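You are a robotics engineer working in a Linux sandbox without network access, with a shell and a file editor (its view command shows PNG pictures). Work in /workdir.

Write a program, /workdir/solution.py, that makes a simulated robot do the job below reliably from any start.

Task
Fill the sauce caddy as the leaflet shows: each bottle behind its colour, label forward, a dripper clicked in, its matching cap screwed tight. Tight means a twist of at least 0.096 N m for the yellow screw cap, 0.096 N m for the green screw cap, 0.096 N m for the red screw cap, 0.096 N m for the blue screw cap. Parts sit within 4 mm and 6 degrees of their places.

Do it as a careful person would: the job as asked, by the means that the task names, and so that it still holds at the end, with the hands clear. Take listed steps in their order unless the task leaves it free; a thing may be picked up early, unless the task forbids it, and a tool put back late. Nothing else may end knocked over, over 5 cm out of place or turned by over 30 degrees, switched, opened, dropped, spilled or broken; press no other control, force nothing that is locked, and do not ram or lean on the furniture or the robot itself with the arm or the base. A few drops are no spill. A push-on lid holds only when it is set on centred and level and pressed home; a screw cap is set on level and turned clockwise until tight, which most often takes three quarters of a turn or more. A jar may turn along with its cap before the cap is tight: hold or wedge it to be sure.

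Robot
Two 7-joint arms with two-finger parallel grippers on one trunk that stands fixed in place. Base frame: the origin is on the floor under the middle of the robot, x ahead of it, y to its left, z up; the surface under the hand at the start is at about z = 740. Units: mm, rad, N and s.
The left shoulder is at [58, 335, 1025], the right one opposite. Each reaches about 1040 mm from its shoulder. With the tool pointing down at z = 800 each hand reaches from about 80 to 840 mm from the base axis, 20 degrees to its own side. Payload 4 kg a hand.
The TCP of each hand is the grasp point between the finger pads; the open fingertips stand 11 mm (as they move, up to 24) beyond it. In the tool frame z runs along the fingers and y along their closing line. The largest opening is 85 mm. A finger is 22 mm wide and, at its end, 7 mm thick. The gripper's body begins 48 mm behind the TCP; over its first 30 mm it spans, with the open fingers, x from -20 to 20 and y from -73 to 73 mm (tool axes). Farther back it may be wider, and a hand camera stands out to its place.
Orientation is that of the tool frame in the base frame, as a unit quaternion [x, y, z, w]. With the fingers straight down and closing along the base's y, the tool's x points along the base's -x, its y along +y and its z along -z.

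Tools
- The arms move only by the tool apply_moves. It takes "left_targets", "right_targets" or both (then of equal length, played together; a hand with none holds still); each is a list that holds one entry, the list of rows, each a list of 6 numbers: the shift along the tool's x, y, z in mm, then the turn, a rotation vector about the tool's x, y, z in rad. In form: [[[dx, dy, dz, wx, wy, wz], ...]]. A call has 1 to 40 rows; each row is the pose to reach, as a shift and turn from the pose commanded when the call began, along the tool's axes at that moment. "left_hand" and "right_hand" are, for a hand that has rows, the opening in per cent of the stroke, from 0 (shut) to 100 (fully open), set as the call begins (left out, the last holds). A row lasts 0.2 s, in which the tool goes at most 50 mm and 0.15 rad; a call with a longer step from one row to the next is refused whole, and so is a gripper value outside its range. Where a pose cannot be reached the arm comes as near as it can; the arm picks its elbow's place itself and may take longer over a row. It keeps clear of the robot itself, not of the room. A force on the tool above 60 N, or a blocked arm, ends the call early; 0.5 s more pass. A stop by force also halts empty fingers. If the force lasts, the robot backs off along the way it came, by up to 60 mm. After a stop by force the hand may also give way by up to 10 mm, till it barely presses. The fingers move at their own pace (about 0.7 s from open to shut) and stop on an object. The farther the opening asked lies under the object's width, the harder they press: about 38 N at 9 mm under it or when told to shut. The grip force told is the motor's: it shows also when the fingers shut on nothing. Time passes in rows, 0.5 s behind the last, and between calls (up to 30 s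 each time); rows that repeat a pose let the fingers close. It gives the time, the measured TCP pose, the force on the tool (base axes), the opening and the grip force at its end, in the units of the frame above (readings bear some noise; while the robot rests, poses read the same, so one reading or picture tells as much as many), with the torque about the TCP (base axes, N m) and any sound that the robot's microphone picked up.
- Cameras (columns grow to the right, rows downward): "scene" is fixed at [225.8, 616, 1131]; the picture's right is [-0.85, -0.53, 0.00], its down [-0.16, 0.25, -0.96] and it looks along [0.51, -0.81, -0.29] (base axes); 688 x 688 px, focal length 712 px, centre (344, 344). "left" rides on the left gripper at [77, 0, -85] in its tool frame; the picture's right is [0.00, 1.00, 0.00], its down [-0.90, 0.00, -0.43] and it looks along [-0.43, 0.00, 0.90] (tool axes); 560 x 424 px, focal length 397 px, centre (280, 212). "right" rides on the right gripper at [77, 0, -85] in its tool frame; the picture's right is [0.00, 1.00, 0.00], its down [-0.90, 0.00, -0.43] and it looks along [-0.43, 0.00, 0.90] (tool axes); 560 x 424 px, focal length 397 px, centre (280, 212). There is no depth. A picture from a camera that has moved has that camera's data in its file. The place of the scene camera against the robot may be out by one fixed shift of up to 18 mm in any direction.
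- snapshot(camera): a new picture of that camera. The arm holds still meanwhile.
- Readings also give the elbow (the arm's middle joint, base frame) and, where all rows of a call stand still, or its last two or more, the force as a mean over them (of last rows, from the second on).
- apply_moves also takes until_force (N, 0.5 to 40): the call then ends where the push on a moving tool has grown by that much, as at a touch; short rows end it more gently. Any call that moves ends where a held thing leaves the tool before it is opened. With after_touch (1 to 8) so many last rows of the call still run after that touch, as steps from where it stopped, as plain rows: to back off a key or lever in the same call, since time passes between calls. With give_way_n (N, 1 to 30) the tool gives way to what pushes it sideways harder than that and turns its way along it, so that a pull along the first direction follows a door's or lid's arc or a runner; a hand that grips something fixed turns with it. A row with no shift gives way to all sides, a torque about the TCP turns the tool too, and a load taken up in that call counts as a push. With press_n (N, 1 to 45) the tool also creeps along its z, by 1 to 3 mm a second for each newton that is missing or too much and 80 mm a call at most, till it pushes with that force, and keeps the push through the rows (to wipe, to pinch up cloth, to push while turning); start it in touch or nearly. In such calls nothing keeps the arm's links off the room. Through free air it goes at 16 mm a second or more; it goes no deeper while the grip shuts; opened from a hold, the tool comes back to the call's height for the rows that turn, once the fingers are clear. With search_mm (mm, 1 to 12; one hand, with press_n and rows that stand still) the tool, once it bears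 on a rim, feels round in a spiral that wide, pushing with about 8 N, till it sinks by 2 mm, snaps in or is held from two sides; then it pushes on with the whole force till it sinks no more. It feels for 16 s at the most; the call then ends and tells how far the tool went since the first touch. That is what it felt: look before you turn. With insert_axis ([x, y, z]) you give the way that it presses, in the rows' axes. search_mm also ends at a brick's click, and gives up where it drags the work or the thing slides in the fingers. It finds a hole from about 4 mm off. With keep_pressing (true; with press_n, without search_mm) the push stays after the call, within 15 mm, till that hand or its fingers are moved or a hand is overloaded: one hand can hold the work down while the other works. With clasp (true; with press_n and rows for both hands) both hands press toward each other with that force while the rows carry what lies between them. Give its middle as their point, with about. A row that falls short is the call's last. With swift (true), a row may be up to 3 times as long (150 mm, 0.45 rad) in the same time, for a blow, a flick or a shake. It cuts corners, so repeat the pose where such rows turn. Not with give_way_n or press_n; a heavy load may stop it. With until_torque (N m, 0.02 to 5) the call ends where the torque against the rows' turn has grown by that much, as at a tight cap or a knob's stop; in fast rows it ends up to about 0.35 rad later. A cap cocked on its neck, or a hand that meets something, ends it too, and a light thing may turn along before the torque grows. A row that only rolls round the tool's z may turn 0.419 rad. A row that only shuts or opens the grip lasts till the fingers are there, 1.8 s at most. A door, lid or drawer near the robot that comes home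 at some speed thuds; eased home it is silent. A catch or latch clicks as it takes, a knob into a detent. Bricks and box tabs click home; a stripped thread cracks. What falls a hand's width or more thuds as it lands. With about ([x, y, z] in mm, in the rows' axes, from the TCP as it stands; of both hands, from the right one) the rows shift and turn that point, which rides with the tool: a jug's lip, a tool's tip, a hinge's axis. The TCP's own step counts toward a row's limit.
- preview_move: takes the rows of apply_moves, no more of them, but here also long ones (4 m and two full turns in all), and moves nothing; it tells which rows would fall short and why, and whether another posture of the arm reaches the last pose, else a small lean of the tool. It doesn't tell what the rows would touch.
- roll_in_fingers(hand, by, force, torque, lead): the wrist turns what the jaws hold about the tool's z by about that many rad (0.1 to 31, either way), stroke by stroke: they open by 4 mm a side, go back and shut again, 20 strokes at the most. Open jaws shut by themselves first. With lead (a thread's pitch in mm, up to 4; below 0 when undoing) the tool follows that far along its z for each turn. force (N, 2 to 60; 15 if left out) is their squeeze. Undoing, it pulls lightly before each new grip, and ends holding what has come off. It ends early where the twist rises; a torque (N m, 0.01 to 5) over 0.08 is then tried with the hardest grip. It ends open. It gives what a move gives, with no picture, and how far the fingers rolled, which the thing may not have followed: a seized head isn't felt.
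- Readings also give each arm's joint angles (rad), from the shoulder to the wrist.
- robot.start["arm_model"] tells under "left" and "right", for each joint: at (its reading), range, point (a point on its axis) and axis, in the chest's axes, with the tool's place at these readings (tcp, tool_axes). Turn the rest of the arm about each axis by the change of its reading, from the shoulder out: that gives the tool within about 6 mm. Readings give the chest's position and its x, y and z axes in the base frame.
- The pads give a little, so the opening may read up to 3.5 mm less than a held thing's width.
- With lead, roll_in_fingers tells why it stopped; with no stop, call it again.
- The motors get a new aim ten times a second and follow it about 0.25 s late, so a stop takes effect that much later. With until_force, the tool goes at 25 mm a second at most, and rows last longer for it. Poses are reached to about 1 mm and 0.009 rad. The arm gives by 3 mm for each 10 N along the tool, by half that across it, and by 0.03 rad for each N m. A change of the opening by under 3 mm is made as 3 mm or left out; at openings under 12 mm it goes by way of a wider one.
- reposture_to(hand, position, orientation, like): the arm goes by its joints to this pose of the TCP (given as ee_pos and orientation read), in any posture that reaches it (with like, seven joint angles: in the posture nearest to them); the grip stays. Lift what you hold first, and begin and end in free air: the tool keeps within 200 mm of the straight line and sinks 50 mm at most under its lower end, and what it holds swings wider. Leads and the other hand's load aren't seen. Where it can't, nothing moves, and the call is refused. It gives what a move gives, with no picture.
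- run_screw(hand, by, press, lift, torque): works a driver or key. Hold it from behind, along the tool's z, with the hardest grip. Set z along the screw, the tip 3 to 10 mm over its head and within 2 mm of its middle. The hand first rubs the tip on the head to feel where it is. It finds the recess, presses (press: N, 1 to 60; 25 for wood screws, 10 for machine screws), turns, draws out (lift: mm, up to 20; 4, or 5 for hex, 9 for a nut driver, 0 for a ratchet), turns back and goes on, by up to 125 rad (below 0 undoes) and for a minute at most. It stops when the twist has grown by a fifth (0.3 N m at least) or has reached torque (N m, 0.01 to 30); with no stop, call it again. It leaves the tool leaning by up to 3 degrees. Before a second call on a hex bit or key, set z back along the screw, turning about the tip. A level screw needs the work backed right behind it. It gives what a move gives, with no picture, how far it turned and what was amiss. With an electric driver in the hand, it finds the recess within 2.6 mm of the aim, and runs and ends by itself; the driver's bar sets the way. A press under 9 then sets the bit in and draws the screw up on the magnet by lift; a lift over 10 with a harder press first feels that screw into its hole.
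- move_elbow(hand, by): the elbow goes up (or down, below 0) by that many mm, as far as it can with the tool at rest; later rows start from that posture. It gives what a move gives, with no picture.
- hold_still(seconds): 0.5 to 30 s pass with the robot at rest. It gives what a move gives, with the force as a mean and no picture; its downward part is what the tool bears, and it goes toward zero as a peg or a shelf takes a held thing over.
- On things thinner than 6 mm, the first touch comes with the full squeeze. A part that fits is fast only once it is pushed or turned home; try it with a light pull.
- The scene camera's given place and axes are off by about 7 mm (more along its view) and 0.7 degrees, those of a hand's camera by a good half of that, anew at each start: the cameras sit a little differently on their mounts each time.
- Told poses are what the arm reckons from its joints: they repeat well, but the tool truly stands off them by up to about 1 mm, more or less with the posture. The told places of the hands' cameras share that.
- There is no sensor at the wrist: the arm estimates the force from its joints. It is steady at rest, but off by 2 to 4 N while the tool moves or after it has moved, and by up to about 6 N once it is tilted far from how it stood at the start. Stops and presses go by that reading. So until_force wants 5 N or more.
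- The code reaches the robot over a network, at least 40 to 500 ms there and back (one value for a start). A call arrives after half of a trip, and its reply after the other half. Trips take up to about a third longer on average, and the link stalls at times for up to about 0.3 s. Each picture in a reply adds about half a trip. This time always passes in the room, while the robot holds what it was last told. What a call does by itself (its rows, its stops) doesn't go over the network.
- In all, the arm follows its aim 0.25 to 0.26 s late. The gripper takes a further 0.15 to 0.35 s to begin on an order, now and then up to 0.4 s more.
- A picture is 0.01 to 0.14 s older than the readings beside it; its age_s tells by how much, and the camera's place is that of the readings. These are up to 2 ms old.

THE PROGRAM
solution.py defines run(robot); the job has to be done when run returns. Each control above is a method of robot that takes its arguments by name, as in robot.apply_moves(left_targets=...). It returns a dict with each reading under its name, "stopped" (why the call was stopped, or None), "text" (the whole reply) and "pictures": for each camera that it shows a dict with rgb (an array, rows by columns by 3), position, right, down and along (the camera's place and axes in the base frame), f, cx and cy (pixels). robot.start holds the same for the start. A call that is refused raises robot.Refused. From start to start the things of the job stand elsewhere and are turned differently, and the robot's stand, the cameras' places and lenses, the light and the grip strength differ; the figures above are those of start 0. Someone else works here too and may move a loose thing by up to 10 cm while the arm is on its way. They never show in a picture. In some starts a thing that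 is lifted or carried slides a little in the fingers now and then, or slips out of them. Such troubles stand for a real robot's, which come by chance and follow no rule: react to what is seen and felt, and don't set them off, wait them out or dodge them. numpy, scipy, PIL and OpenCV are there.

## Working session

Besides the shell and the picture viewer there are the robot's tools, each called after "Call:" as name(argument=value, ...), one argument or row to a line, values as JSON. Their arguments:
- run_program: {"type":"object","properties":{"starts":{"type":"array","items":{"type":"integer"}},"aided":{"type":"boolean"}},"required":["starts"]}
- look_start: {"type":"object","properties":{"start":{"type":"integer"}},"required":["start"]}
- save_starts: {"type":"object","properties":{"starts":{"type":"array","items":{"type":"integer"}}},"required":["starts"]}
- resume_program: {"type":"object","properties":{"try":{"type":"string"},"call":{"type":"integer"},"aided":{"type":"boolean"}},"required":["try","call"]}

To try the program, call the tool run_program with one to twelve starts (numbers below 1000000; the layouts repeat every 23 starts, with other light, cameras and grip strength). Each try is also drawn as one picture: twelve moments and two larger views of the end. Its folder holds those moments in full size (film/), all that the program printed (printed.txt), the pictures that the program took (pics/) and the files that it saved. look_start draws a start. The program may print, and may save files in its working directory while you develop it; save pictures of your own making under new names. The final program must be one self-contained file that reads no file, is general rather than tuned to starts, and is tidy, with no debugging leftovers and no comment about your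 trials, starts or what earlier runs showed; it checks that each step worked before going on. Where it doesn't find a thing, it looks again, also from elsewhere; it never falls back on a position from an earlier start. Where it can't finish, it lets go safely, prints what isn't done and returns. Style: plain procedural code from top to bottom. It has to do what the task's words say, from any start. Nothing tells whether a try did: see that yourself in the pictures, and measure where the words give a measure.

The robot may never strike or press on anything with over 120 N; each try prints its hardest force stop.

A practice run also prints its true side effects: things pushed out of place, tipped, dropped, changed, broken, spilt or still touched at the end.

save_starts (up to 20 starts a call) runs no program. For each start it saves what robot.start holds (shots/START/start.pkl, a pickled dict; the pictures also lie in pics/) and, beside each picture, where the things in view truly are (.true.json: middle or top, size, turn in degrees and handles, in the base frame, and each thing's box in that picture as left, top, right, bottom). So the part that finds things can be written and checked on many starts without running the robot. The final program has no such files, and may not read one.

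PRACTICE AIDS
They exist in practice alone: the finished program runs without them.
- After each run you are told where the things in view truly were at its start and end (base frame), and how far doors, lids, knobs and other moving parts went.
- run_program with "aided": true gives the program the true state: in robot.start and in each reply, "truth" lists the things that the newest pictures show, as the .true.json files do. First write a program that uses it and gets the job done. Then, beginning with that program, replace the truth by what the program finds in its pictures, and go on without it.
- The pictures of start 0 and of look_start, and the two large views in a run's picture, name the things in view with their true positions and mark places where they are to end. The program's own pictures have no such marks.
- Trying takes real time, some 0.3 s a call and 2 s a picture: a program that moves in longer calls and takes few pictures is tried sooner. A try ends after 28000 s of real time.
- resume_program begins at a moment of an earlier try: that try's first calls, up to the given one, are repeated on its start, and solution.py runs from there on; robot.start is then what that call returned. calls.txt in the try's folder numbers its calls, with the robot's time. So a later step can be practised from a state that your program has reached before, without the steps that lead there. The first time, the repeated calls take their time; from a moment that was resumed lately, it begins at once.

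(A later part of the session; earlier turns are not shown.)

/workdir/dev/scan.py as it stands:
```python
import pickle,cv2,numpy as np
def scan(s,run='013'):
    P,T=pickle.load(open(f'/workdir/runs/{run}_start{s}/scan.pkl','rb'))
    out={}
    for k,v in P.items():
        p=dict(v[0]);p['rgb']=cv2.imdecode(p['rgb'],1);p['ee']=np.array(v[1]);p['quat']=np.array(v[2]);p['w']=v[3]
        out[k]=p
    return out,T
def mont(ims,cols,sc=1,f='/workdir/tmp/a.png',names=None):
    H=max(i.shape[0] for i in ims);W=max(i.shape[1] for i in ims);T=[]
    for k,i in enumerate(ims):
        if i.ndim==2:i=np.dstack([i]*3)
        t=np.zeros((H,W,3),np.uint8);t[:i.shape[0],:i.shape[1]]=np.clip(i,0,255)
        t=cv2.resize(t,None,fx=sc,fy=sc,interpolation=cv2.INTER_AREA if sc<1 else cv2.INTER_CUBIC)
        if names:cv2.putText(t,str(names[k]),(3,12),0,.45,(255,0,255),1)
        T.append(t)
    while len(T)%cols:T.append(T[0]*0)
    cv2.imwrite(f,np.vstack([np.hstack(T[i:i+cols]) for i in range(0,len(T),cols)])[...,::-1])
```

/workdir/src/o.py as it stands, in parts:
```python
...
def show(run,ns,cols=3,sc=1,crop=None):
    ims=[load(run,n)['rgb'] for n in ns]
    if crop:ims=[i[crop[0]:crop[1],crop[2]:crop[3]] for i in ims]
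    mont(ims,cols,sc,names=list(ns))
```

```bash
cd /workdir; sed -n 520,1030p src/main.py
```

```text
def edge_misses(pic, points, tangents, pixels, mount):
    at = project(pic, points, mount)
    along, off = project(pic, points + tangents, mount) - at, pixels - at
    return (along[:, 0] * off[:, 1] - along[:, 1] * off[:, 0]) / np.linalg.norm(along, axis=1)


def see_fingers(pics):
    """The straight edges of the open finger pads: a blend of the pictures, points, tangents and pixels."""
    pic = dict(pics[0], rgb=np.mean([p["rgb"] for p in pics], 0), clear=np.ones_like(pics[0]["clear"]))
    half = pic["opening"] / 2
    rows = [[[-11, half, z], [0, -1, 0], [0, 0, 1]] for z in np.linspace(-6, 4, 12)]
    rows += [[[x, half, 11], [0, -1, 0], [1, 0, 0]] for x in np.linspace(-5, 5, 12)]
    points, normals, tangents = (np.concatenate([rows, np.array(rows) * [1, -1, 1]]) @ pic["tool"].T).transpose(1, 0, 2)
    shifts = np.stack(np.meshgrid(*[np.arange(-13, 14)] * 3), -1).reshape(-1, 1, 3) + pic["tcp"]
    outside, inside = (np.log(sample(pic, points + shifts + d * normals)[0].mean(2) + 12) for d in (0.6, -0.6))
    points = points + pic["tcp"]
    near = points - pic["tcp"] + shifts[(outside - inside).sum(1).argmax()]
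    offsets, good = edge_offsets(pic, near, normals, 2)
    return pic, points[good], tangents[good], project(pic, near + offsets[:, None] * normals)[good]


def calibrate(pics):
    """Work out how the camera sits on its mount, and the table's height, from the fingers and the tags."""
    centre, yaw = state["caddy"]
    views = []
    for pic in pics:
        seen = see_caddy(pic, centre, 14, yaw + np.arange(-1, 2))
        if seen:
            arms, normals = turned(TAGS, seen[1])
            offsets, good = edge_offsets(pic, seen[0] + seen[2] * arms, normals, 2)
            views.append((pic, TAGS[good], project(pic, seen[0] + seen[2] * arms + offsets[:, None] * normals)[good]))
    fingers = see_fingers(pics)

    def misses(x):
        parts = [4 * edge_misses(*fingers, x[:6])]
        for pic, outline, pixels in views:
            arms, normals = turned(outline, x[9])
            parts.append(edge_misses(pic, x[6:9] + arms + 0.1 * normals, np.cross(UP, normals), pixels, x[:6]))
        return np.concatenate(parts)

    fit = least_squares(misses, np.r_[state["mount"], centre, yaw], loss="soft_l1", f_scale=0.4,
                        x_scale=[1, 1, 1, 0.003, 0.003, 0.003, 1, 1, 1, 0.3])
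    note("calibrate", len(views), fit.x[:3], np.degrees(fit.x[3:6]), fit.x[6:], np.median(np.abs(fit.fun)), np.abs(fit.fun[:len(fingers[1])]).mean() / 4)  #D
    if len(views) < 3 or len(fingers[1]) < 36 or np.percentile(np.abs(fit.fun), 75) > 1.2:
        raise RuntimeError("the camera's views did not agree")
    state["mount"], state["caddy"] = fit.x[:6], (at_height(fit.x[6:9], CADDY_TOP), fit.x[9])
    lift = fit.x[8] - CADDY_TOP
    state["level"] += lift
    for pic in pics:
        pic["tcp"] = pic["tcp"] - lift * UP
        mask_fingers(pic)


def explore(robot, attempt):
    """Look over the whole table, find the caddy and set up the camera."""
    pics = survey(robot, SURVEY, 15 * attempt)
    state["wood"] = np.zeros(3)
    state["wood"] = tint(pics, level_grid(np.array([680, -150, 0]), (150, 270), 10))
    find_caddy(pics)
    yaw = state["caddy"][1]
    close = [look_from(robot, in_caddy(ahead, side, 0), HOVER, yaw + turn, 45)
             for ahead, side, turn in ((-110, 0, 0), (-70, 50, 20), (-70, -40, -10))]
    calibrate(pics + close)
    spot_small_parts(pics)
    state["survey"] = pics


def measure_pocket(robot, colour, pitch):
    """Measure the caddy from where the hand will stand when it fills this pocket."""
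    centre, yaw = state["caddy"]
    pic = look_from(robot, pocket(colour, 0) - 60 * heading(yaw), HOVER, yaw, pitch)
    seen = see_caddy(pic, centre, 20, yaw + np.arange(-6, 7, 2))
    if not seen:
        raise RuntimeError("the caddy is not where it was")
    arm = yaw_matrix(seen[1]) @ [8, state["sides"][colour], 0]
    state["caddy"] = (seen[0] + (seen[2] - 1) * arm, seen[1])
    note("pocket", colour, pocket(colour, 0), seen[1], seen[2], refine(pic, rectangle(0, 0, 43, 43, 7, 1), pocket(colour, CADDY_TOP), seen[1], (2, 1.5)))  #D


def follow_caddy(robot, colour, pic):
    """Take up the caddy's new place if a picture from afar shows that it has been moved."""
    centre, yaw = state["caddy"]
    before = pocket(colour, 0)
    seen = see_caddy(pic, centre, 20, yaw + np.arange(-6, 7, 2))
    if not seen:
        raise RuntimeError("the caddy is not where it was")
    state["caddy"] = (at_height(true_place(pic, seen[0], seen[2]), CADDY_TOP), seen[1])
    note("follow", pocket(colour, 0) - before, seen[1] - yaw, seen[2])  #D
    if apart(pocket(colour, 0), before) < 2.5:
        state["caddy"] = (centre, yaw)


def see_neck(pic, point, foot, within):
    """The axis of the open bottle that stands near a point, or None."""
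    centre, _, score = search(pic, NECK, at_height(point, foot + BOTTLE_RING + 3), within, 0.6)
    note("neck score", score)  #D
    if score < 0.5:
        return None
    return refine(pic, RING, at_height(true_place(pic, centre, 1), foot + BOTTLE_RING), 0, (1.6, 1, 0.8))[0]


def see_square(pic, point, foot):
    centre, yaw, _ = search(pic, SQUARE, at_height(point, foot + BOTTLE_SHOULDER), 2, 0.6, np.arange(-45, 45, 3))
    return refine(pic, SQUARE, centre, yaw, (2.5, 2))[1]


def see_round(pic, outline, point, within, step):
    """The centre and apparent scale of a cap's or dripper's top near a point, or None."""
    centre, _, score = search(pic, outline, point, within, step)
    centre, _, scale = refine(pic, HOLE if outline is NOZZLE else outline, centre, 0, (1.2, 0.8))
    note("round", len(outline), centre, score, scale)  #D
    return (centre, scale) if score > 0.4 else None


def label_contrast(pic, point, foot, yaw):
    """How much the place of a label's title stands out from its margin, on the side facing against yaw."""
    bands = []
    for heights in ((62, 69), (73, 76)):
        side, z = np.meshgrid(np.linspace(-8, 8, 17), np.linspace(*heights, 8))
        face = at_height(point, foot) - 21 * heading(yaw) + side[..., None] * heading(yaw + 90) + z[..., None] * UP
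        colours, seen = sample(pic, face)
        if not seen.all():
            return 0
        bands.append(np.log(colours + 12).mean((0, 1)))
    note("label", yaw, np.abs(bands[0] - bands[1]).max(), bands[0] - bands[1])  #D
    return np.abs(bands[0] - bands[1]).max()


def find_label(robot, point, yaw):
    """Of a bottle's four sides, the yaw that looks squarely at the label."""
    contrasts = {}
    for side in sorted((wrapped(yaw + 90 * k) for k in range(4)), key=abs):
        eye = point - 100 * heading(side)
        eye[1] = max(eye[1], WRIST_LIMIT_Y + 10)
        contrasts[side] = label_contrast(look_from(robot, eye, HOVER, natural_yaw(eye), 28), point, 0, side)
        if contrasts[side] > 0.2:
            break
    return max(contrasts, key=contrasts.get)


def sauce_colour(pics, point):
    return nearest_colour(tint(pics, at_height(point, 88) + circle(15.5)[:, 0]), SAUCE_TINTS)


def find_bottles(robot, colours, attempt):
    """Find these bottles on the table, each with its axis and the yaw of its label."""
    pics = state.pop("survey", None)
    if not pics:
        pics = survey(robot, SURVEY, 15 * (attempt % 3))
        find_caddy(pics)
        spot_small_parts(pics)
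    state["bottles"] = {}
    seated = [pocket(colour, 0) for colour in COLOURS]
    points = [p for p in spot(pics, NECK, BOTTLE_TOP - 3, 0.25) if min(apart(p, q) for q in seated) > 60]
    points.sort(key=lambda p: sauce_colour(pics, p) is None)
    for point in points[:len(colours) + 4]:
        if len(state["bottles"]) == len(colours):
            return
        pic = look_from(robot, point, HOVER, natural_yaw(point), 42)
        point = see_neck(pic, point, 0, 25)
        if point is not None:
            colour = sauce_colour([pic], point)
            if colour in colours and colour not in state["bottles"]:
                state["bottles"][colour] = (point, find_label(robot, point, see_square(pic, point, 0)))
                note("bottle", colour, state["bottles"][colour])  #D
    if not state["bottles"]:
        raise RuntimeError("no bottle was found")


# ---------------------------------------------------------------- bottles

def pocket_pitch(colour):
    """The steepest lean with which the hand can set a bottle into its pocket."""
    yaw = state["caddy"][1]
    for pitch in PITCHES:
        if all(reachable(pocket(colour, z) - 7 * heading(yaw), attitude(yaw, pitch)) for z in (85, TRANSIT)):
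            return pitch
    raise RuntimeError(f"the {colour} pocket is out of reach")


def body_room(colour, point, yaw, posts):
    """The hand's room to grip a bottle by its sides, label toward the wrist; negative if there is none."""
    tcp, tool = grip_point("bottle", point, yaw), attitude(yaw, pocket_pitch(colour))
    if not (-50 < yaw < 60 and reachable(tcp, tool) and reachable(at_height(tcp, TRANSIT), tool)):
        return -99
    return clearance(tcp, tool, GRIPS["bottle"][2], posts) - 4


def placing_room(colour):
    """The hand's room to take a bottle as it stands and set it into its pocket."""
    point, yaw = state["bottles"][colour]
    others = [post for c, (p, _) in state["bottles"].items() if c != colour for post in bottle_posts(p)]
    caddy_yaw = state["caddy"][1]
    tcp = grip_point("bottle", pocket(colour, 0), caddy_yaw) + POCKET_FLOOR * UP
    return min(body_room(colour, point, yaw, table_posts(point)),
               clearance(tcp, attitude(caddy_yaw, pocket_pitch(colour)), 50, others) - 4)


def reach_for_bottle(robot, colour, kind, hand_yaw, pitch):
    """Check a bottle's place from above and from between the fingers, then grip it."""
    known, yaw = state["bottles"][colour]
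    pic = look_from(robot, known, HOVER, hand_yaw, pitch, GRIPS["bottle"][2])
    point = see_neck(pic, known, 0, 10)
    if point is None or apart(point, known) > 4 or abs(wrapped(see_square(pic, point, 0) - yaw, 90)) > 5:
        raise RuntimeError(f"the {colour} bottle is not where it was")
    tool = attitude(hand_yaw, pitch)
    travel(robot, at_height(grip_point(kind, point, hand_yaw), HOVER), tool, GRIPS[kind][2])
    settle(robot, grip_point(kind, point, hand_yaw), tool)
    if see_held_bottle(look(robot), point, 2.5) is None:
        raise RuntimeError(f"the {colour} bottle is not between the fingers")
    take(robot, kind)
    del state["bottles"][colour]
    return point


def see_held_bottle(pic, foot, within):
    """Where the foot of the bottle between the fingers is, in the tool frame, or None."""
    point = see_neck(pic, foot, foot[2] if foot[2] != BOTTLE_RING else 0, within)
    return None if point is None else (point - BOTTLE_RING * UP - pic["tcp"]) @ pic["tool"]


def place_bottle(robot, colour):
    pitch = pocket_pitch(colour)
    measure_pocket(robot, colour, pitch)
    point = reach_for_bottle(robot, colour, "bottle", state["bottles"][colour][1], pitch)
    foot = see_held_bottle(look(robot), point, 8)
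    if foot is None:
        raise RuntimeError("the gripped bottle was not seen")
    note("foot", foot)  #D
    yaw = state["caddy"][1]
    pic = look_from(robot, pocket(colour, 0) - 190 * heading(yaw), TRANSIT, yaw, pitch)
    note("foot", see_held_bottle(pic, pic["tcp"] + pic["tool"] @ foot, 8))  #D
    follow_caddy(robot, colour, pic)
    yaw = state["caddy"][1]
    tool = attitude(yaw, pitch)
    foot[1] = 0
    travel(robot, at_height(pocket(colour, 0) - tool @ foot, TRANSIT), tool)
    for ahead, side in ((0, 0), (0.8, 0), (-0.8, 0), (0, 0.8), (0, -0.8), (1.6, 0), (-1.6, 0)):
        settle(robot, pocket(colour, CADDY_TOP + 5) + yaw_matrix(yaw) @ [ahead, side, 0] - tool @ foot, tool)
        look(robot)  #D
        lower_to_touch(robot, 40, 8)
        height = tool_pose()[0][2] + (tool @ foot)[2]
        note("seat", ahead, side, height, state["reply"]["right_ft_force"])  #D
        if height < POCKET_FLOOR + 6:
            break
        move(robot, tool_pose()[0] + (CADDY_TOP + 17 - height) * UP, step=10)
    else:
        raise RuntimeError(f"the {colour} bottle did not go into its pocket")
    release(robot, 50)


def move_bottle_aside(robot):
    """Carry a bottle that cannot be gripped as it stands, by its neck, to a place where it can."""
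    best = None
    for colour, (point, yaw) in state["bottles"].items():
        posts = table_posts(point)
        picks = [y for y in range(-40, 61, 10) if neck_room(point, y, posts) > 0]
        for place in level_grid(np.array([670, -230, 0]), (100, 100), 20).reshape(-1, 3):
            if min(apart(place, post) - post[2] for post in posts) < 42:
                continue
            for pick in picks:
                turn = np.clip(-yaw, -30 - pick, 55 - pick)
                cost = apart(place, point) / 10 + abs(yaw + turn) + abs(pick + turn / 2 - natural_yaw(point)) / 5
                if (best is None or cost < best[0]) and neck_room(place, pick + turn, posts) > 0 \
                        and body_room(colour, place, np.clip(yaw + turn, -40, 50), posts) > 8:
                    best = (cost, colour, place, pick, turn)
    if best is None:
        raise RuntimeError("there is no room to grip a bottle")
    _, colour, place, pick, turn = best
    note("aside", best)  #D
    yaw = state["bottles"][colour][1]
    reach_for_bottle(robot, colour, "neck", pick, PITCHES[0])
    set_down(robot, grip_point("neck", place, pick + turn), attitude(pick + turn, PITCHES[0]))
    pic = look_from(robot, place, HOVER, natural_yaw(place), 42)
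    point = see_neck(pic, place, 0, 15)
    if point is None:
        raise RuntimeError(f"the {colour} bottle is not where it was set down")
    state["bottles"][colour] = (point, yaw + turn + wrapped(see_square(pic, point, 0) - yaw - turn, 90))


def neck_room(point, yaw, posts):
    tcp, tool = grip_point("neck", point, yaw), attitude(yaw, PITCHES[0])
    if not (reachable(tcp, tool) and reachable(at_height(tcp, TRANSIT), tool)):
        return -99
    return clearance(tcp, tool, GRIPS["neck"][2], posts) - 4


def seated_neck(robot, colour, yaw, pitch):
    """The axis of the bottle in a pocket, seen from straight above, or None."""
    point = pocket(colour, 0)
    return see_neck(look_from(robot, point, HOVER + 10, yaw, pitch, 56), point, POCKET_FLOOR, 6)


def seat_bottles(robot):
    todo, failures = list(COLOURS), 0
    for _ in range(24):
        if not todo or failures > 7:
            break
        try:
            if not state["bottles"]:
                find_bottles(robot, todo, failures)
            room = {colour: placing_room(colour) for colour in state["bottles"]}
            note("room", room)  #D
            colour = max(room, key=room.get)
            if room[colour] < 0:
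                move_bottle_aside(robot)
                continue
            place_bottle(robot, colour)
            todo.remove(colour)
            neck = seated_neck(robot, colour, state["caddy"][1], pocket_pitch(colour))
            note("seated", colour, neck if neck is None else neck - pocket(colour, 0))  #D
        except (RuntimeError, robot.Refused) as reason:
            print("Trying again:", reason)
            failures += 1
            let_go(robot)
            state["bottles"] = {}
    return todo


# ---------------------------------------------------------------- drippers and caps

def neck_approach(colour):
    """The lean and the span of yaws with which the hand can work on a seated bottle's top."""
    for pitch in PITCHES:
        yaws = [yaw for yaw in state["caddy"][1] + np.arange(-16, 56, 2)
                if all(reachable(pocket(colour, z) - 6 * heading(yaw), attitude(yaw, pitch)) for z in (145, TRANSIT))]
        if yaws and yaws[-1] - yaws[0] >= 50:
            return pitch, yaws[0], yaws[-1]
    raise RuntimeError(f"the {colour} bottle is out of reach")


def pick_small_part(robot, kind, known, pitch):
    """Grip the cap or dripper near a known place; gives the middle of its top in the tool frame."""
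    outline = CAP if kind == "cap" else NOZZLE
    posts = [post for post in table_posts(known) if post[3] > 20]
    posts += [post for colour in COLOURS for post in bottle_posts(pocket(colour, 0), POCKET_FLOOR + 21)]
    options = {yaw: min(clearance(grip_point(kind, known, yaw), attitude(yaw, pitch), GRIPS[kind][2], posts), 10)
               - abs(yaw - natural_yaw(known)) / 50 for yaw in range(-45, 76, 5)
               if reachable(grip_point(kind, known, yaw), attitude(yaw, pitch))}
    yaw = max(options, key=options.get, default=None)
    if yaw is None or options[yaw] < 0.5:
        raise RuntimeError(f"there is no room to grip the {kind}")
    note("pick", kind, known, yaw, options[yaw])  #D
    tool = attitude(yaw, pitch)
    seen = see_round(look_from(robot, known, 130, yaw, pitch, GRIPS[kind][2]), outline, known, 8, 0.5)
    if not seen:
        raise RuntimeError(f"the {kind} is not where it was")
    move(robot, at_height(grip_point(kind, seen[0], yaw), 90), tool)
    settle(robot, grip_point(kind, seen[0], yaw), tool)
    if not see_round(look(robot), outline, seen[0], 2.5, 0.3):
        raise RuntimeError(f"the {kind} is not between the fingers")
    take(robot, kind)
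    tcp, tool = tool_pose()
    note("gripped", see_round(look(robot), outline, seen[0], 4, 0.3))  #D
    return (seen[0] - tcp) @ tool


def bring_over_neck(robot, outline, top, neck, tool):
    """Carry the held part over a neck; gives the middle of its top in the tool frame as it sits now."""
    travel(robot, at_height(neck - tool @ top - 55 * heading(np.degrees(np.arctan2(tool[1, 2], tool[0, 2]))), TRANSIT),
           tool)
    pic = look(robot)
    seen = see_round(pic, outline, pic["tcp"] + pic["tool"] @ top, 8, 0.3)
    if not seen:
        raise RuntimeError("the held part was not seen")
    note("carried", top, (seen[0] - pic["tcp"]) @ pic["tool"])  #D
    top = (seen[0] - pic["tcp"]) @ pic["tool"]
    if outline is NOZZLE: note("oblique", neck, see_neck(pic, neck, POCKET_FLOOR, 6))  #D
    else: note("oblique", neck, see_round(pic, NOZZLE, at_height(neck, DRIPPER_TOP), 6, 0.4))  #D
    move(robot, at_height(neck - tool @ top, TRANSIT), tool)
    return top


def press_home(robot, yaw):
    """Push down harder step by step; tell whether a click was heard."""
    start = state["aim"]
    way = -UP - 0.08 * heading(yaw)
    clicked = False
    for depth in range(10, 60, 4):
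        reply = play(robot, state["aim"], line(state["aim"], (start[0] + depth * way, start[1]), 3))
        clicked = "heard: snap" in reply["text"] or "heard: click" in reply["text"]
        note("press", depth, tool_pose()[0] - start[0], reply["right_ft_force"], clicked)  #D
        if clicked or np.linalg.norm(reply["right_ft_force"]) > 46:
            break
    play(robot, state["aim"], line(state["aim"], start, 8))
    return clicked


def fit_dripper(robot, colour, attempt):
    if attempt or not state["drippers"]:
        spot_small_parts(survey(robot, NEAR_SURVEY if attempt < 2 else SURVEY, 15 * (attempt % 3)))
    if not state["drippers"]:
        raise RuntimeError("no dripper was found")
    pitch, low, high = neck_approach(colour)
    yaw = (low + high) / 2
    tool = attitude(yaw, pitch)
    neck = seated_neck(robot, colour, yaw, pitch)
    if neck is None:
        raise RuntimeError(f"the {colour} bottle's neck was not seen")
    known = min(state["drippers"], key=lambda point: apart(point, neck))
    top = pick_small_part(robot, "dripper", known, pitch)
    state["drippers"] = [point for point in state["drippers"] if point is not known]
    top = bring_over_neck(robot, NOZZLE, top, neck, tool)
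    for ahead, side in ((0, 0), (0.8, 0), (-0.8, 0), (0, 0.8), (0, -0.8)):
        goal = at_height(neck, NECK_TOP + DRIPPER_LENGTH + 4) + yaw_matrix(yaw) @ [ahead, side, 0]
        settle(robot, goal - tool @ top, tool)
        lower_to_touch(robot, 22, 6, 1.5)
        height = tool_pose()[0][2] + (tool @ top)[2]
        note("touch", ahead, side, height)  #D
        if height < DRIPPER_TOP + 4.5:
            break
        move(robot, tool_pose()[0] + 16 * UP, step=10)
    else:
        raise RuntimeError(f"the dripper did not enter the {colour} bottle")
    state["held"] = None
    clicked = press_home(robot, yaw)
    release(robot, GRIPS["dripper"][2])
    if not clicked:
        raise RuntimeError(f"the dripper did not click into the {colour} bottle")


def swing(robot, top, axis, yaws, pitch, origin):
    """Turn the hand through some yaws about the upright axis of a cap, sinking from one height to another."""
    poses = [(at_height(axis, z) - attitude(yaw, pitch) @ top, attitude(yaw, pitch)) for yaw, z in yaws]
    return play(robot, origin, poses)


def arc(start, end, z_start, z_end):
    n = int(np.ceil(abs(end - start) / 7)) + 1
    return list(zip(np.linspace(start, end, n)[1:], np.linspace(z_start, z_end, n)[1:]))


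def twist_felt():
    """The twist against a clockwise turn, in N m: the torque reading plus how far the wrist gives."""
    lag = Rotation.from_matrix(tool_pose()[1] @ state["aim"][1].T).as_rotvec()[2]
    return (state["reply"]["right_ft_torque"][2] + lag / 0.03) / 2


def screw_cap(robot, colour, attempt):
    if attempt or colour not in state["caps"]:
        spot_small_parts(survey(robot, NEAR_SURVEY if attempt < 2 else SURVEY, 15 * (attempt % 3)))
    if colour not in state["caps"]:
        raise RuntimeError(f"the {colour} cap was not found")
    pitch, low, high = neck_approach(colour)
    tool = attitude(high, pitch)
    point = pocket(colour, DRIPPER_TOP)
    seen = see_round(look_from(robot, point, HOVER + 15, high, pitch, 56), NOZZLE, point, 7, 0.4)
    if not seen:
        raise RuntimeError(f"the dripper of the {colour} bottle was not seen")
    axis = seen[0]
    top = pick_small_part(robot, "cap", state["caps"][colour], pitch)
    del state["caps"][colour]
    top = bring_over_neck(robot, CAP, top, axis, tool)
    settle(robot, at_height(axis, DRIPPER_TOP + CAP_HEIGHT + 3) - tool @ top, tool)
    lower_to_touch(robot, 34, 6, 1.8)
    height = tool_pose()[0][2] + (tool @ top)[2]
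    note("cap touch", height, state["reply"]["right_ft_force"])  #D
    state["held"], state["capped"] = None, True
    height = THREAD_START
    turned_by = 0
    while turned_by < 1000:
        felt = []
        for start, end in zip(np.linspace(high, low, 4)[:-1], np.linspace(high, low, 4)[1:]):
            lower = max(height - THREAD_PITCH * (start - end) / 360, CAP_TOP)
            swing(robot, top, axis, arc(start, end, height - 2, lower - 2), pitch, state["aim"])
            height = lower
            felt.append(twist_felt())
        turned_by += high - low
        note("stroke", turned_by, np.array(felt), tool_pose()[0] + tool_pose()[1] @ top - at_height(axis, 0), state["reply"]["right_ft_force"], state["reply"]["right_finger_force"])  #D
        play(robot, state["aim"], [(state["aim"][0] + 2 * UP, state["aim"][1])])
        set_fingers(robot, 38)
        swing(robot, top, axis, arc(low, high, height, height), pitch, tool_pose())
        tuck_elbow(robot)
        move(robot, at_height(axis, height) - tool @ top, tool)
        seen = see_round(look(robot), CAP, at_height(axis, height), 4, 0.3)  #D
        note("cap at", true_place(PICS[-1], *seen) if seen else None, truth(colour + " screw"))  #D
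        if turned_by < 1000:
            set_fingers(robot, 24)
    release(robot, 38)


# ---------------------------------------------------------------- the job

def try_step(robot, step, *arguments):
    for attempt in range(4):
        try:
            step(robot, *arguments, attempt)
            return True
        except (RuntimeError, robot.Refused) as reason:
            print("Trying again:", reason)
            let_go(robot)
    return False


def run(robot):
    state.update(reply=robot.start, level=740.0, mount=np.zeros(6), eye=np.array([77.0, 0, -85]), held=None,
                 capped=False, bottles={}, caps={}, drippers=[])
    get_ready(robot)
    if not try_step(robot, explore):
        print("Nothing is done: the caddy was not found.")
        return
    unseated = seat_bottles(robot)
    seated = [colour for colour in COLOURS if colour not in unseated]
    state["drippers"] = []
    fitted = [colour for colour in seated if try_step(robot, fit_dripper, colour)]
    capped = [colour for colour in fitted if try_step(robot, screw_cap, colour)]
    rise(robot, 260)
    print("seated", seated, "fitted", fitted, "capped", capped)
```

```bash
cd /workdir/runs/014_start1; ls | grep -v '^p[0-9]' ; grep -n -E 'stroke|cap touch|cap at|press|touch' notes.txt | cut -c1-200 | head -75
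```

```text
calls.txt
film
film.png
moves.txt
notes.txt
pics
printed.txt
solution.py
166:337/88 touch 0 0 143.450
167:338/88 press 10 [ 0.1  0.  -0.3] (4.500 0.900 9.700) False
168:339/88 press 14 [ 0.   0.  -0.5] (4.100 1.600 13.400) False
170:340/88 press 18 [-0.1  0.4 -1.5] (3.400 0.600 17.100) True
183:363/93 touch 0 0 143.463
184:364/93 press 10 [ 0.2 -0.1 -0.2] (2.600 -1.500 8.800) False
185:365/93 press 14 [ 0.5  0.  -0.2] (1.800 -2.800 12.600) False
186:366/93 press 18 [ 0.6  0.  -0.2] (0.700 -1.700 16.500) False
187:367/93 press 22 [ 0.7  0.1 -0.5] (0.700 -2.200 21.100) False
189:368/93 press 26 [ 1.2  0.  -2.6] (2.200 -1.800 24.100) True
202:392/98 touch 0 0 143.319
203:393/98 press 10 [-0.3 -0.1 -0.4] (2.300 0.200 11.600) False
205:394/98 press 14 [-0.7 -0.1 -1.3] (1.600 0.400 14.800) True
218:419/103 touch 0 0 143.132
219:420/103 press 10 [-0.5  0.  -0.2] (2.300 0.600 10.800) False
220:421/103 press 14 [-0.3  0.  -0.4] (0.600 0.200 15.300) False
222:422/103 press 18 [-0.6  0.2 -1.7] (0.300 -0.200 18.600) True
235:447/108 cap touch 152.607 (3.100 0.000 1.500)
236:450/108 stroke 58.000 [0.19 0.28 0.16] [ -0.3    0.31 152.21] (2.300 -1.200 2.200) 36.900
238:456/109 cap at [778.31 115.07 152.36] (((778.000 116.000 875.000) -14.000 0))
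239:460/109 stroke 116.000 [0.11 0.11 0.12] [ -0.1    0.39 151.63] (3.400 -0.500 1.800) 21.500
241:466/110 cap at [778.32 115.34 151.91] (((778.000 116.000 875.000) -72.000 0))
242:470/110 stroke 174.000 [0.2  0.11 0.14] [ -0.52   0.78 151.31] (2.800 -1.100 3.200) 21.300
244:476/111 cap at [778.09 115.28 151.16] (((778.000 116.000 874.000) -129.000 0))
245:480/111 stroke 232.000 [0.32 0.29 0.24] [ -0.57   0.85 150.86] (2.000 -0.400 2.700) 18.000
247:486/112 cap at [778.09 115.44 150.81] (((778.000 116.000 874.000) 172.000 0))
248:490/112 stroke 290.000 [0.16 0.03 0.22] [ -0.61   1.02 150.7 ] (2.500 -2.200 3.500) 23.800
250:496/113 cap at [777.8  115.86 150.27] (((778.000 117.000 873.000) 114.000 0))
251:500/113 stroke 348.000 [0.34 0.24 0.16] [ -0.32   0.22 148.99] (2.100 0.000 1.700) 20.600
253:506/114 cap at [777.84 115.85 149.84] (((778.000 117.000 873.000) 57.000 0))
254:510/114 stroke 406.000 [0.24 0.05 0.09] [ -0.7    0.41 148.92] (2.600 0.000 2.400) 20.600
256:516/115 cap at [777.8  115.73 149.58] (((778.000 116.000 872.000) -2.000 0))
257:520/115 stroke 464.000 [0.26 0.19 0.08] [ -1.21   0.41 148.31] (3.400 -0.500 1.800) 21.600
259:526/116 cap at [777.73 115.91 148.78] (((778.000 117.000 872.000) -60.000 0))
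260:530/116 stroke 522.000 [0.27 0.12 0.13] [ -1.2    0.13 147.71] (2.700 -0.500 2.700) 17.200
262:536/117 cap at [777.93 115.73 149.14] (((778.000 117.000 871.000) -118.000 0))
263:540/117 stroke 580.000 [0.13 0.11 0.08] [ -0.42   0.88 148.  ] (3.500 0.000 2.500) 19.900
265:546/118 cap at [777.93 115.61 148.17] (((778.000 116.000 871.000) -176.000 0))
266:550/118 stroke 638.000 [0.2  0.16 0.13] [ -1.01   0.8  147.12] (2.600 -0.900 2.400) 21.200
268:556/119 cap at [777.87 115.76 147.6 ] (((778.000 116.000 870.000) 126.000 0))
269:560/119 stroke 696.000 [0.18 0.09 0.12] [ -0.69   0.89 147.05] (1.700 -0.500 2.700) 17.500
271:566/120 cap at [777.86 115.54 147.19] (((778.000 116.000 870.000) 68.000 0))
272:570/120 stroke 754.000 [0.29 0.18 0.4 ] [  0.3    0.68 146.9 ] (5.100 1.000 2.400) 20.400
274:576/121 cap at [777.72 115.59 147.56] (((778.000 116.000 869.000) 41.000 0))
275:580/121 stroke 812.000 [0.45 0.08 0.33] [ -0.01   0.95 145.8 ] (2.500 0.400 1.900) 22.400
277:586/122 cap at [778.04 115.76 147.11] (((778.000 116.000 869.000) 41.000 0))
278:590/122 stroke 870.000 [0.58 0.3  0.36] [ -0.1    1.06 146.71] (2.300 -1.100 1.100) 22.200
280:596/123 cap at [778.03 115.69 147.14] (((778.000 116.000 869.000) 41.000 0))
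281:600/123 stroke 928.000 [0.39 0.27 0.46] [  0.09   0.96 146.99] (2.300 -3.000 2.300) 22.100
283:606/124 cap at [777.96 115.52 147.43] (((778.000 116.000 869.000) 41.000 0))
284:610/124 stroke 986.000 [0.41 0.2  0.35] [ -0.2    0.96 146.71] (2.800 1.200 1.500) 21.800
286:616/125 cap at [778.06 115.45 146.92] (((778.000 116.000 869.000) 41.000 0))
287:620/125 stroke 1044.000 [0.53 0.26 0.45] [  0.01   1.19 145.82] (1.600 -1.100 2.100) 22.000
289:626/126 cap at [778.08 115.66 146.88] (((778.000 116.000 869.000) 41.000 0))
302:653/131 cap touch 159.984 (4.600 1.500 1.900)
303:656/131 stroke 70.000 [ 0.15  0.16 -0.03] [  0.17   0.71 151.91] (3.100 0.700 3.200) 37.000
305:662/132 cap at [772.28  47.23 151.82] (((772.000 48.000 875.000) -11.000 0))
306:666/132 stroke 140.000 [0.13 0.   0.01] [  0.07   0.79 151.81] (2.700 -0.100 2.900) 20.900
308:672/133 cap at [773.08  47.82 150.72] (((773.000 49.000 874.000) -81.000 0))
309:676/133 stroke 210.000 [ 0.12  0.1  -0.1 ] [ -0.42   0.78 150.32] (3.300 1.800 3.500) 21.300
311:682/134 cap at [773.    47.85 150.48] (((773.000 49.000 874.000) -151.000 0))
312:686/134 stroke 280.000 [0.18 0.13 0.01] [ -0.63   0.79 149.61] (2.500 -1.400 3.600) 21.400
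314:692/135 cap at [772.79  48.12 149.4 ] (((773.000 49.000 873.000) 139.000 0))
315:696/135 stroke 350.000 [0.21 0.14 0.16] [ -0.82   1.03 149.21] (2.400 0.000 2.300) 21.400
317:702/136 cap at [772.98  48.02 149.51] (((773.000 49.000 873.000) 69.000 0))
318:706/136 stroke 420.000 [ 0.18 -0.01  0.06] [ -0.51   0.92 148.62] (0.900 0.500 1.600) 21.400
320:712/137 cap at [772.77  47.97 148.87] (((773.000 49.000 872.000) -1.000 0))
321:716/137 stroke 490.000 [0.16 0.1  0.08] [ -0.42   0.44 149.1 ] (1.600 1.000 5.000) 21.500
323:722/138 cap at [772.96  47.86 148.29] (((773.000 49.000 872.000) -71.000 0))
324:726/138 stroke 560.000 [0.25 0.09 0.05] [ -0.92   0.7  148.12] (2.100 0.300 2.500) 21.600
326:732/139 cap at [772.9   48.04 147.63] (((773.000 49.000 871.000) -140.000 0))
327:736/139 stroke 630.000 [0.24 0.02 0.05] [ -0.04   0.6  147.5 ] (1.300 0.200 2.600) 21.900
329:742/140 cap at [773.01  47.57 147.05] (((773.000 49.000 870.000) 150.000 0))
330:746/140 stroke 700.000 [0.08 0.15 0.07] [ -0.35   1.13 146.67] (2.000 0.300 1.000) 21.500
332:752/141 cap at [772.5   47.61 146.3 ] (((772.000 48.000 870.000) 81.000 0))
```

```bash
cd /workdir/runs/014_start1; grep -v -E 'stroke|cap at|press|settle|neck score' notes.txt | cut -c1-220 | sed -n 20,100p
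```

```text
42/14 label -0.526 0.878 [0.88 0.43 0.84]
42/14 bottle green ([ 573.54 -182.01  109.  ] -0.526)
48/16 label -13.387 0.589 [-0.57 -0.59 -0.27]
48/16 bottle yellow ([ 774.57 -285.7   109.  ] -13.387)
48/16 room blue:3.441 red:-9.203 green:30.456 yellow:1.211
51/17 caddy score 0.768
51/17 pocket green [773.25  48.58   0.  ] -4.093 1.003 ([773.2   48.61  36.  ] -4.014 1.004)
61/20 foot [-46.11   0.4   61.38]
65/21 foot [-45.88   0.35  61.6 ]
65/21 caddy score 0.920
65/21 follow [ 0.03 -0.19  0.  ] -0.011 1.003
72/22 seat 0 0 10.264 (2.200 -0.500 1.100)
77/23 seated green [ -0.29  -0.27 119.  ]
77/23 room blue:3.603 red:16.045 yellow:1.211
79/24 caddy score 0.678
79/24 pocket red [768.47 -19.62   0.  ] -4.151 1.000 ([768.32 -19.43  36.  ] -4.213 1.003)
88/27 foot [-46.81   0.3   61.68]
92/28 foot [-46.14   0.15  62.29]
92/28 caddy score 0.857
92/28 follow [-0.44  0.06  0.  ] -0.003 1.004
99/29 seat 0 0 14.272 (3.000 1.600 1.200)
104/30 seated red [  0.19  -0.3  119.  ]
104/30 room blue:58.063 yellow:1.211
106/31 caddy score 0.461
106/31 pocket blue [763.06 -87.31   0.  ] -4.204 0.994 ([763.29 -87.24  36.  ] -4.135 1.000)
116/34 foot [-46.16  -0.58  62.11]
117/34 PRINT Trying again: the bottle slipped out of the fingers
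133/40 find caddy ([762.85  14.86  36.  ] -4.106) 0.742 [0.04 0.02 0.13 0.03]
133/40 spot 34 ((637 -115 0.780) (576 69 0.770) (566 -91 0.770) (566 177 0.650) (665 -343 0.390) (691 -346 0.370) (792 37 0.360))
133/40 spot 32 ((636 -1 0.830) (638 143 0.800) (637 95 0.800) (637 47 0.790))
133/40 small blue:[ 637 -115   34] yellow:[576  69  34] green:[566 -91  34] red:[566 177  34] ([636  -1  32] [638 143  32] [637  95  32] [637  47  32])
133/40 spot 113 ((677 -331 0.670) (775 -286 0.530) (574 161 0.470) (770 -17 0.460) (867 -184 0.360) (865 -209 0.360) (776 47 0.320) (572 -87 0.320))
138/42 label 2.856 0.927 [0.93 0.71 0.33]
138/42 bottle blue ([ 677.19 -330.88  109.  ] 2.856)
143/44 label -13.788 0.562 [-0.54 -0.56 -0.35]
143/44 bottle yellow ([ 774.75 -285.55  109.  ] -13.788)
143/44 room blue:55.395 yellow:-0.256
146/45 caddy score 0.445
146/45 pocket blue [763.09 -87.25   0.  ] -4.108 0.995 ([763.24 -87.17  36.  ] -4.318 1.000)
156/48 foot [-46.5   -0.35  61.79]
160/49 foot [-46.72   0.4   61.59]
160/49 caddy score 0.728
160/49 follow [-0.39 -0.5   0.  ] 0.024 1.006
167/50 seat 0 0 9.903 (3.000 0.700 0.100)
172/51 seated blue [  0.32  -0.32 119.  ]
172/51 room yellow:68.206
175/52 caddy score 0.470
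175/52 pocket yellow [778.41 116.75   0.  ] -4.078 1.004 ([778.22 116.71  36.  ] -4.051 1.005)
186/55 foot [-46.28   0.15  61.72]
191/56 foot None
191/56 caddy score 0.664
191/56 follow [-0.68  0.07  0.  ] 0.045 1.004
198/57 seat 0 0 43.602 (3.500 -0.200 0.400)
204/58 seat 0.800 0 43.302 (3.700 -1.400 1.600)
210/59 seat -0.800 0 43.402 (4.000 -0.700 1.800)
216/60 seat 0 0.800 43.402 (3.600 -0.500 1.400)
222/61 seat 0 -0.800 43.202 (5.000 1.300 0.400)
228/62 seat 1.600 0 43.602 (2.500 -0.200 1.400)
234/63 seat -1.600 0 43.202 (3.100 1.000 -0.100)
235/63 PRINT Trying again: the yellow bottle did not go into its pocket
259/69 find caddy ([762.73  14.97  36.  ] -4.096) 0.725 [0.04 0.04 0.11 0.03]
259/69 spot 34 ((637 -115 0.780) (576 70 0.710) (566 177 0.640) (566 -91 0.630) (789 30 0.350))
259/69 spot 32 ((636 -1 0.820) (638 143 0.780) (637 95 0.780) (636 47 0.780))
259/69 small blue:[ 637 -115   34] yellow:[576  70  34] red:[566 177  34] green:[566 -91  34] ([636  -1  32] [638 143  32] [637  95  32] [636  47  32])
259/69 spot 113 ((780 -287 0.500) (769 -17 0.440) (579 167 0.420) (765 -88 0.420) (629 20 0.400) (869 -282 0.370) (868 -257 0.370) (576 -83 0.350))
264/71 label -13.607 0.545 [-0.52 -0.55 -0.36]
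264/71 bottle yellow ([ 780.37 -286.74  109.  ] -13.607)
264/71 room yellow:68.206
268/72 caddy score 0.477
268/72 pocket yellow [778.22 116.8    0.  ] -4.032 1.004 ([778.12 116.69  36.  ] -3.960 1.001)
279/75 foot [-46.86   0.34  61.87]
284/76 foot [-49.74  -2.13  59.29]
284/76 caddy score 0.678
284/76 follow [0.05 0.04 0.  ] -0.046 1.003
291/77 seat 0 0 39.804 (4.200 1.500 0.000)
297/78 seat 0.800 0 39.604 (3.600 0.500 1.000)
303/79 seat -0.800 0 15.504 (3.000 1.300 -1.100)
308/80 seated yellow [  0.22  -0.27 119.  ]
316/83 spot 34 ((576 70 0.770) (567 176 0.770) (637 -115 0.770) (566 -90 0.730) (819 26 0.390) (756 -89 0.360) (773 125 0.340))
316/83 spot 32 ((637 95 0.790) (636 -1 0.780) (637 47 0.780) (638 143 0.730))
316/83 small yellow:[576  70  34] red:[567 176  34] blue:[ 637 -115   34] green:[566 -90  34] ([637  95  32] [636  -1  32] [637  47  32] [638 143  32])
```

```bash
cd /workdir; cat > tmp/q.py <<'E'
exec(open('/workdir/src/o.py').read())
show('014_start1',[55,56,57,75,76,77],3,1)
E
python tmp/q.py; sed -n '114,119p;184,198p;277,291p' runs/014_start1/moves.txt | cut -c1-250
```

```text
164 apply t230.5 [756.0, -86.5, 864.5] F[3.3, 0.6, -1.2] T[-0.14, 0.39, 0.01] w42.2 35.7 J[1.105, 1.332, 1.491, 1.468, -1.581, 0.826, 0.38] E[254.8, 31.0, 1118.0]  
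165 apply t231.9 [756.9, -86.9, 859.0] F[2.4, 0.8, -0.2] T[-0.07, 0.43, 0.05] w42.2 36.4 J[1.105, 1.342, 1.485, 1.466, -1.585, 0.813, 0.38] E[254.9, 32.0, 1113.9]  
167 apply t237.2 [757.0, -87.2, 827.8] F[3.0, 0.7, 0.1] T[-0.33, 0.29, 0.05] w42.2 36.1 J[1.103, 1.389, 1.454, 1.478, -1.648, 0.778, 0.41] E[257.1, 35.1, 1094.9] stopped in row 20 (right hand): the force on the tool changed by as much as was asked; t
168 apply t239.1 [757.0, -87.1, 827.8] F[3.1, 0.6, 0.0] T[-0.29, 0.32, 0.06] w50.3 0.0 J[1.103, 1.389, 1.454, 1.478, -1.648, 0.778, 0.41] E[257.1, 35.1, 1094.9]  
169 apply t240.4 [756.1, -87.2, 852.5] F[3.8, 0.9, -1.4] T[-0.21, 0.28, -0.06] w50.3 0.1 J[1.107, 1.347, 1.473, 1.473, -1.595, 0.799, 0.391] E[254.0, 33.1, 1111.9]  
170 apply t241.9 [756.5, -87.0, 911.4] F[3.3, 0.4, -1.9] T[-0.08, 0.11, 0.02] w50.3 0.1 J[1.108, 1.272, 1.543, 1.435, -1.489, 0.88, 0.332] E[251.0, 26.1, 1143.0]  
250 apply t351.1 [716.4, -82.3, 1001.2] F[1.8, -0.1, -0.1] T[-0.1, 0.13, 0.13] w85.3 0.0 J[0.942, 0.988, 1.4, 1.117, -1.084, 1.264, 0.257] E[277.0, -49.0, 1250.8]  
252 apply t353.0 [710.2, 4.4, 1000.9] F[3.4, -1.7, -0.9] T[0.01, 0.29, 0.14] w85.3 0.1 J[1.004, 1.019, 1.375, 1.012, -1.101, 1.257, 0.218] E[263.0, -30.9, 1239.9]  
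253 apply t354.5 [702.3, 91.5, 1000.4] F[1.4, -1.1, -0.8] T[0.04, 0.01, 0.06] w85.3 0.0 J[1.019, 1.063, 1.342, 0.84, -1.119, 1.271, 0.162] E[262.9, -20.2, 1223.9]  
255 apply t356.9 [582.8, 130.4, 1002.3] F[3.4, -1.1, -0.9] T[0.15, 0.43, 0.2] w85.3 0.0 J[1.379, 0.986, 1.431, 1.206, -1.066, 1.173, 0.182] E[137.9, 15.9, 1251.9]  
257 apply t358.8 [582.6, 32.9, 1001.2] F[3.6, -0.5, -1.0] T[-0.01, 0.34, 0.1] w85.3 0.1 J[1.398, 0.902, 1.477, 1.459, -1.056, 1.103, 0.332] E[129.1, -3.0, 1281.1]  
258 apply t360.8 [581.8, -63.9, 1001.0] F[3.2, 0.3, -0.7] T[-0.19, 0.28, 0.02] w85.3 0.0 J[1.381, 0.831, 1.536, 1.655, -1.052, 1.037, 0.468] E[131.0, -22.9, 1304.0]  
260 apply t367.3 [680.0, -175.9, 955.8] F[2.6, 1.8, 0.0] T[-0.39, 0.34, -0.1] w85.3 0.1 J[1.038, 0.867, 1.349, 1.7, -1.314, 0.841, 0.813] E[233.9, -55.0, 1292.1]  
261 apply t369.4 [778.5, -286.0, 911.2] F[4.5, -0.1, -0.6] T[-0.09, 0.51, 0.12] w85.3 0.0 J[0.684, 0.99, 1.178, 1.597, -1.66, 0.773, 1.131] E[341.1, -112.9, 1251.1]  
263 apply t371.6 [653.9, -264.2, 910.7] F[3.8, 2.1, -0.2] T[-0.3, 0.5, -0.08] w85.3 0.1 J[0.864, 0.864, 1.297, 1.777, -1.318, 0.906, 0.981] E[278.0, -90.2, 1292.8]  
265 apply t373.9 [675.5, -136.1, 910.7] F[3.5, -1.5, -0.3] T[-0.01, 0.28, 0.11] w85.3 0.1 J[1.096, 0.981, 1.333, 1.662, -1.302, 0.827, 0.607] E[230.2, -20.0, 1254.1]  
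266 apply t375.6 [695.0, -7.8, 910.9] F[3.5, -1.1, -0.7] T[0.09, 0.24, 0.13] w85.3 0.0 J[1.243, 1.162, 1.419, 1.415, -1.22, 0.843, 0.133] E[196.0, 34.1, 1186.0]  
267 apply t377.4 [715.1, 121.1, 910.7] F[4.3, -2.1, -0.6] T[0.04, 0.22, 0.17] w85.3 0.1 J[1.234, 1.337, 1.531, 0.965, -1.086, 0.984, -0.403] E[206.9, 53.8, 1115.9]  
269 apply t379.8 [736.4, -15.3, 911.0] F[3.4, 2.5, -1.2] T[-0.38, 0.24, -0.29] w56.4 0.0 J[1.194, 1.246, 1.461, 1.314, -1.21, 0.819, -0.031] E[218.2, 37.9, 1152.9]  
270 apply t381.9 [757.3, -150.0, 910.9] F[3.6, 1.4, -0.6] T[-0.18, 0.4, -0.04] w56.4 0.1 J[1.045, 1.154, 1.382, 1.492, -1.33, 0.714, 0.293] E[263.0, -0.1, 1189.8]  
271 apply t383.8 [778.9, -285.9, 911.0] F[2.4, 1.9, -0.6] T[-0.23, 0.27, -0.27] w56.4 0.1 J[0.81, 1.082, 1.3, 1.543, -1.447, 0.686, 0.586] E[324.9, -66.1, 1217.1]  
371 apply t524.0 [765.6, 46.2, 921.3] F[4.1, 0.9, -1.6] T[-0.11, 0.25, -0.06] w24.1 0.2 J[1.047, 1.094, 1.15, 1.215, -1.25, 0.689, 0.414] E[255.9, -7.9, 1212.0]  
372 apply t525.5 [767.0, -18.9, 920.4] F[5.3, 3.0, -0.7] T[-0.35, 0.45, -0.2] w56.1 0.1 J[0.979, 1.012, 1.077, 1.361, -1.347, 0.637, 0.677] E[267.9, -36.0, 1242.9]  
374 apply t528.1 [633.9, -0.6, 911.1] F[5.7, 1.3, -1.8] T[-0.28, 0.5, 0.15] w24.1 0.1 J[1.211, 0.808, 1.005, 1.791, -1.562, 0.449, 1.063] E[175.8, -44.9, 1311.1]  
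375 move_ t529.7 [633.9, -0.4, 911.3] F[4.3, 0.7, 0.6] T[-0.25, 0.47, 0.24] w24.1 0.1 J[1.318, 0.974, 1.288, 1.792, -1.669, 0.7, 1.031] E[156.9, 8.1, 1256.1]  
376 apply t530.8 [634.1, -1.8, 870.8] F[3.8, -0.3, 0.6] T[-0.12, 0.49, 0.26] w24.1 0.1 J[1.299, 1.045, 1.244, 1.826, -1.826, 0.693, 1.145] E[168.0, 20.9, 1229.9]  
378 apply t532.3 [628.1, -3.1, 831.1] F[5.8, -0.4, 0.9] T[-0.06, 0.75, 0.36] w24.1 0.1 J[1.288, 1.121, 1.206, 1.866, -1.99, 0.71, 1.267] E[175.0, 34.0, 1203.1]  
379 apply t533.5 [628.7, -4.0, 797.4] F[4.3, 0.8, 0.2] T[-0.15, 0.49, 0.11] w24.1 0.1 J[1.283, 1.201, 1.182, 1.873, -2.115, 0.723, 1.323] E[181.1, 44.9, 1172.0]  
380 apply t534.6 [627.7, -3.6, 790.2] F[4.7, -0.7, 0.2] T[-0.1, 0.47, 0.31] w24.1 0.1 J[1.276, 1.211, 1.175, 1.869, -2.121, 0.733, 1.332] E[184.1, 46.0, 1167.2]  
381 apply t535.8 [628.2, -3.9, 784.9] F[4.5, 0.3, 1.2] T[-0.32, 0.59, 0.24] w24.1 0.0 J[1.278, 1.223, 1.169, 1.868, -2.135, 0.726, 1.328] E[184.0, 48.1, 1163.1]  
383 apply t538.1 [628.3, -4.1, 785.3] F[4.6, 0.5, 1.5] T[-0.32, 0.61, 0.22] w13.3 36.6 J[1.276, 1.222, 1.169, 1.868, -2.135, 0.726, 1.328] E[184.0, 48.1, 1163.1]  
385 apply t540.6 [627.4, -4.8, 956.1] F[4.7, 1.5, -2.6] T[-0.08, 0.35, -0.03] w13.3 36.4 J[1.351, 0.885, 1.335, 1.775, -1.51, 0.709, 0.93] E[142.2, -11.0, 1287.0]  
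386 apply t542.3 [707.8, -36.6, 955.6] F[2.8, 2.1, -1.8] T[-0.32, 0.06, -0.06] w13.3 36.2 J[1.155, 0.974, 1.314, 1.573, -1.473, 0.766, 0.799] E[211.1, -11.9, 1256.0]  
388 apply t544.1 [760.5, -22.5, 955.3] F[3.8, 2.4, -1.0] T[-0.34, 0.42, -0.15] w13.3 36.8 J[1.044, 1.054, 1.304, 1.353, -1.431, 0.822, 0.66] E[254.0, -15.9, 1226.8]  
389 apply t545.3 [760.4, -21.6, 920.6] F[4.1, 0.5, -0.5] T[-0.12, 0.34, 0.12] w13.3 36.8 J[1.038, 1.087, 1.253, 1.388, -1.487, 0.759, 0.705] E[259.2, -11.1, 1214.9]  
390 apply t546.7 [760.8, -22.1, 911.6] F[4.1, 0.0, 0.6] T[-0.07, 0.4, 0.22] w13.3 36.7 J[1.035, 1.101, 1.25, 1.396, -1.518, 0.761, 0.738] E[261.1, -10.0, 1210.1]  
```

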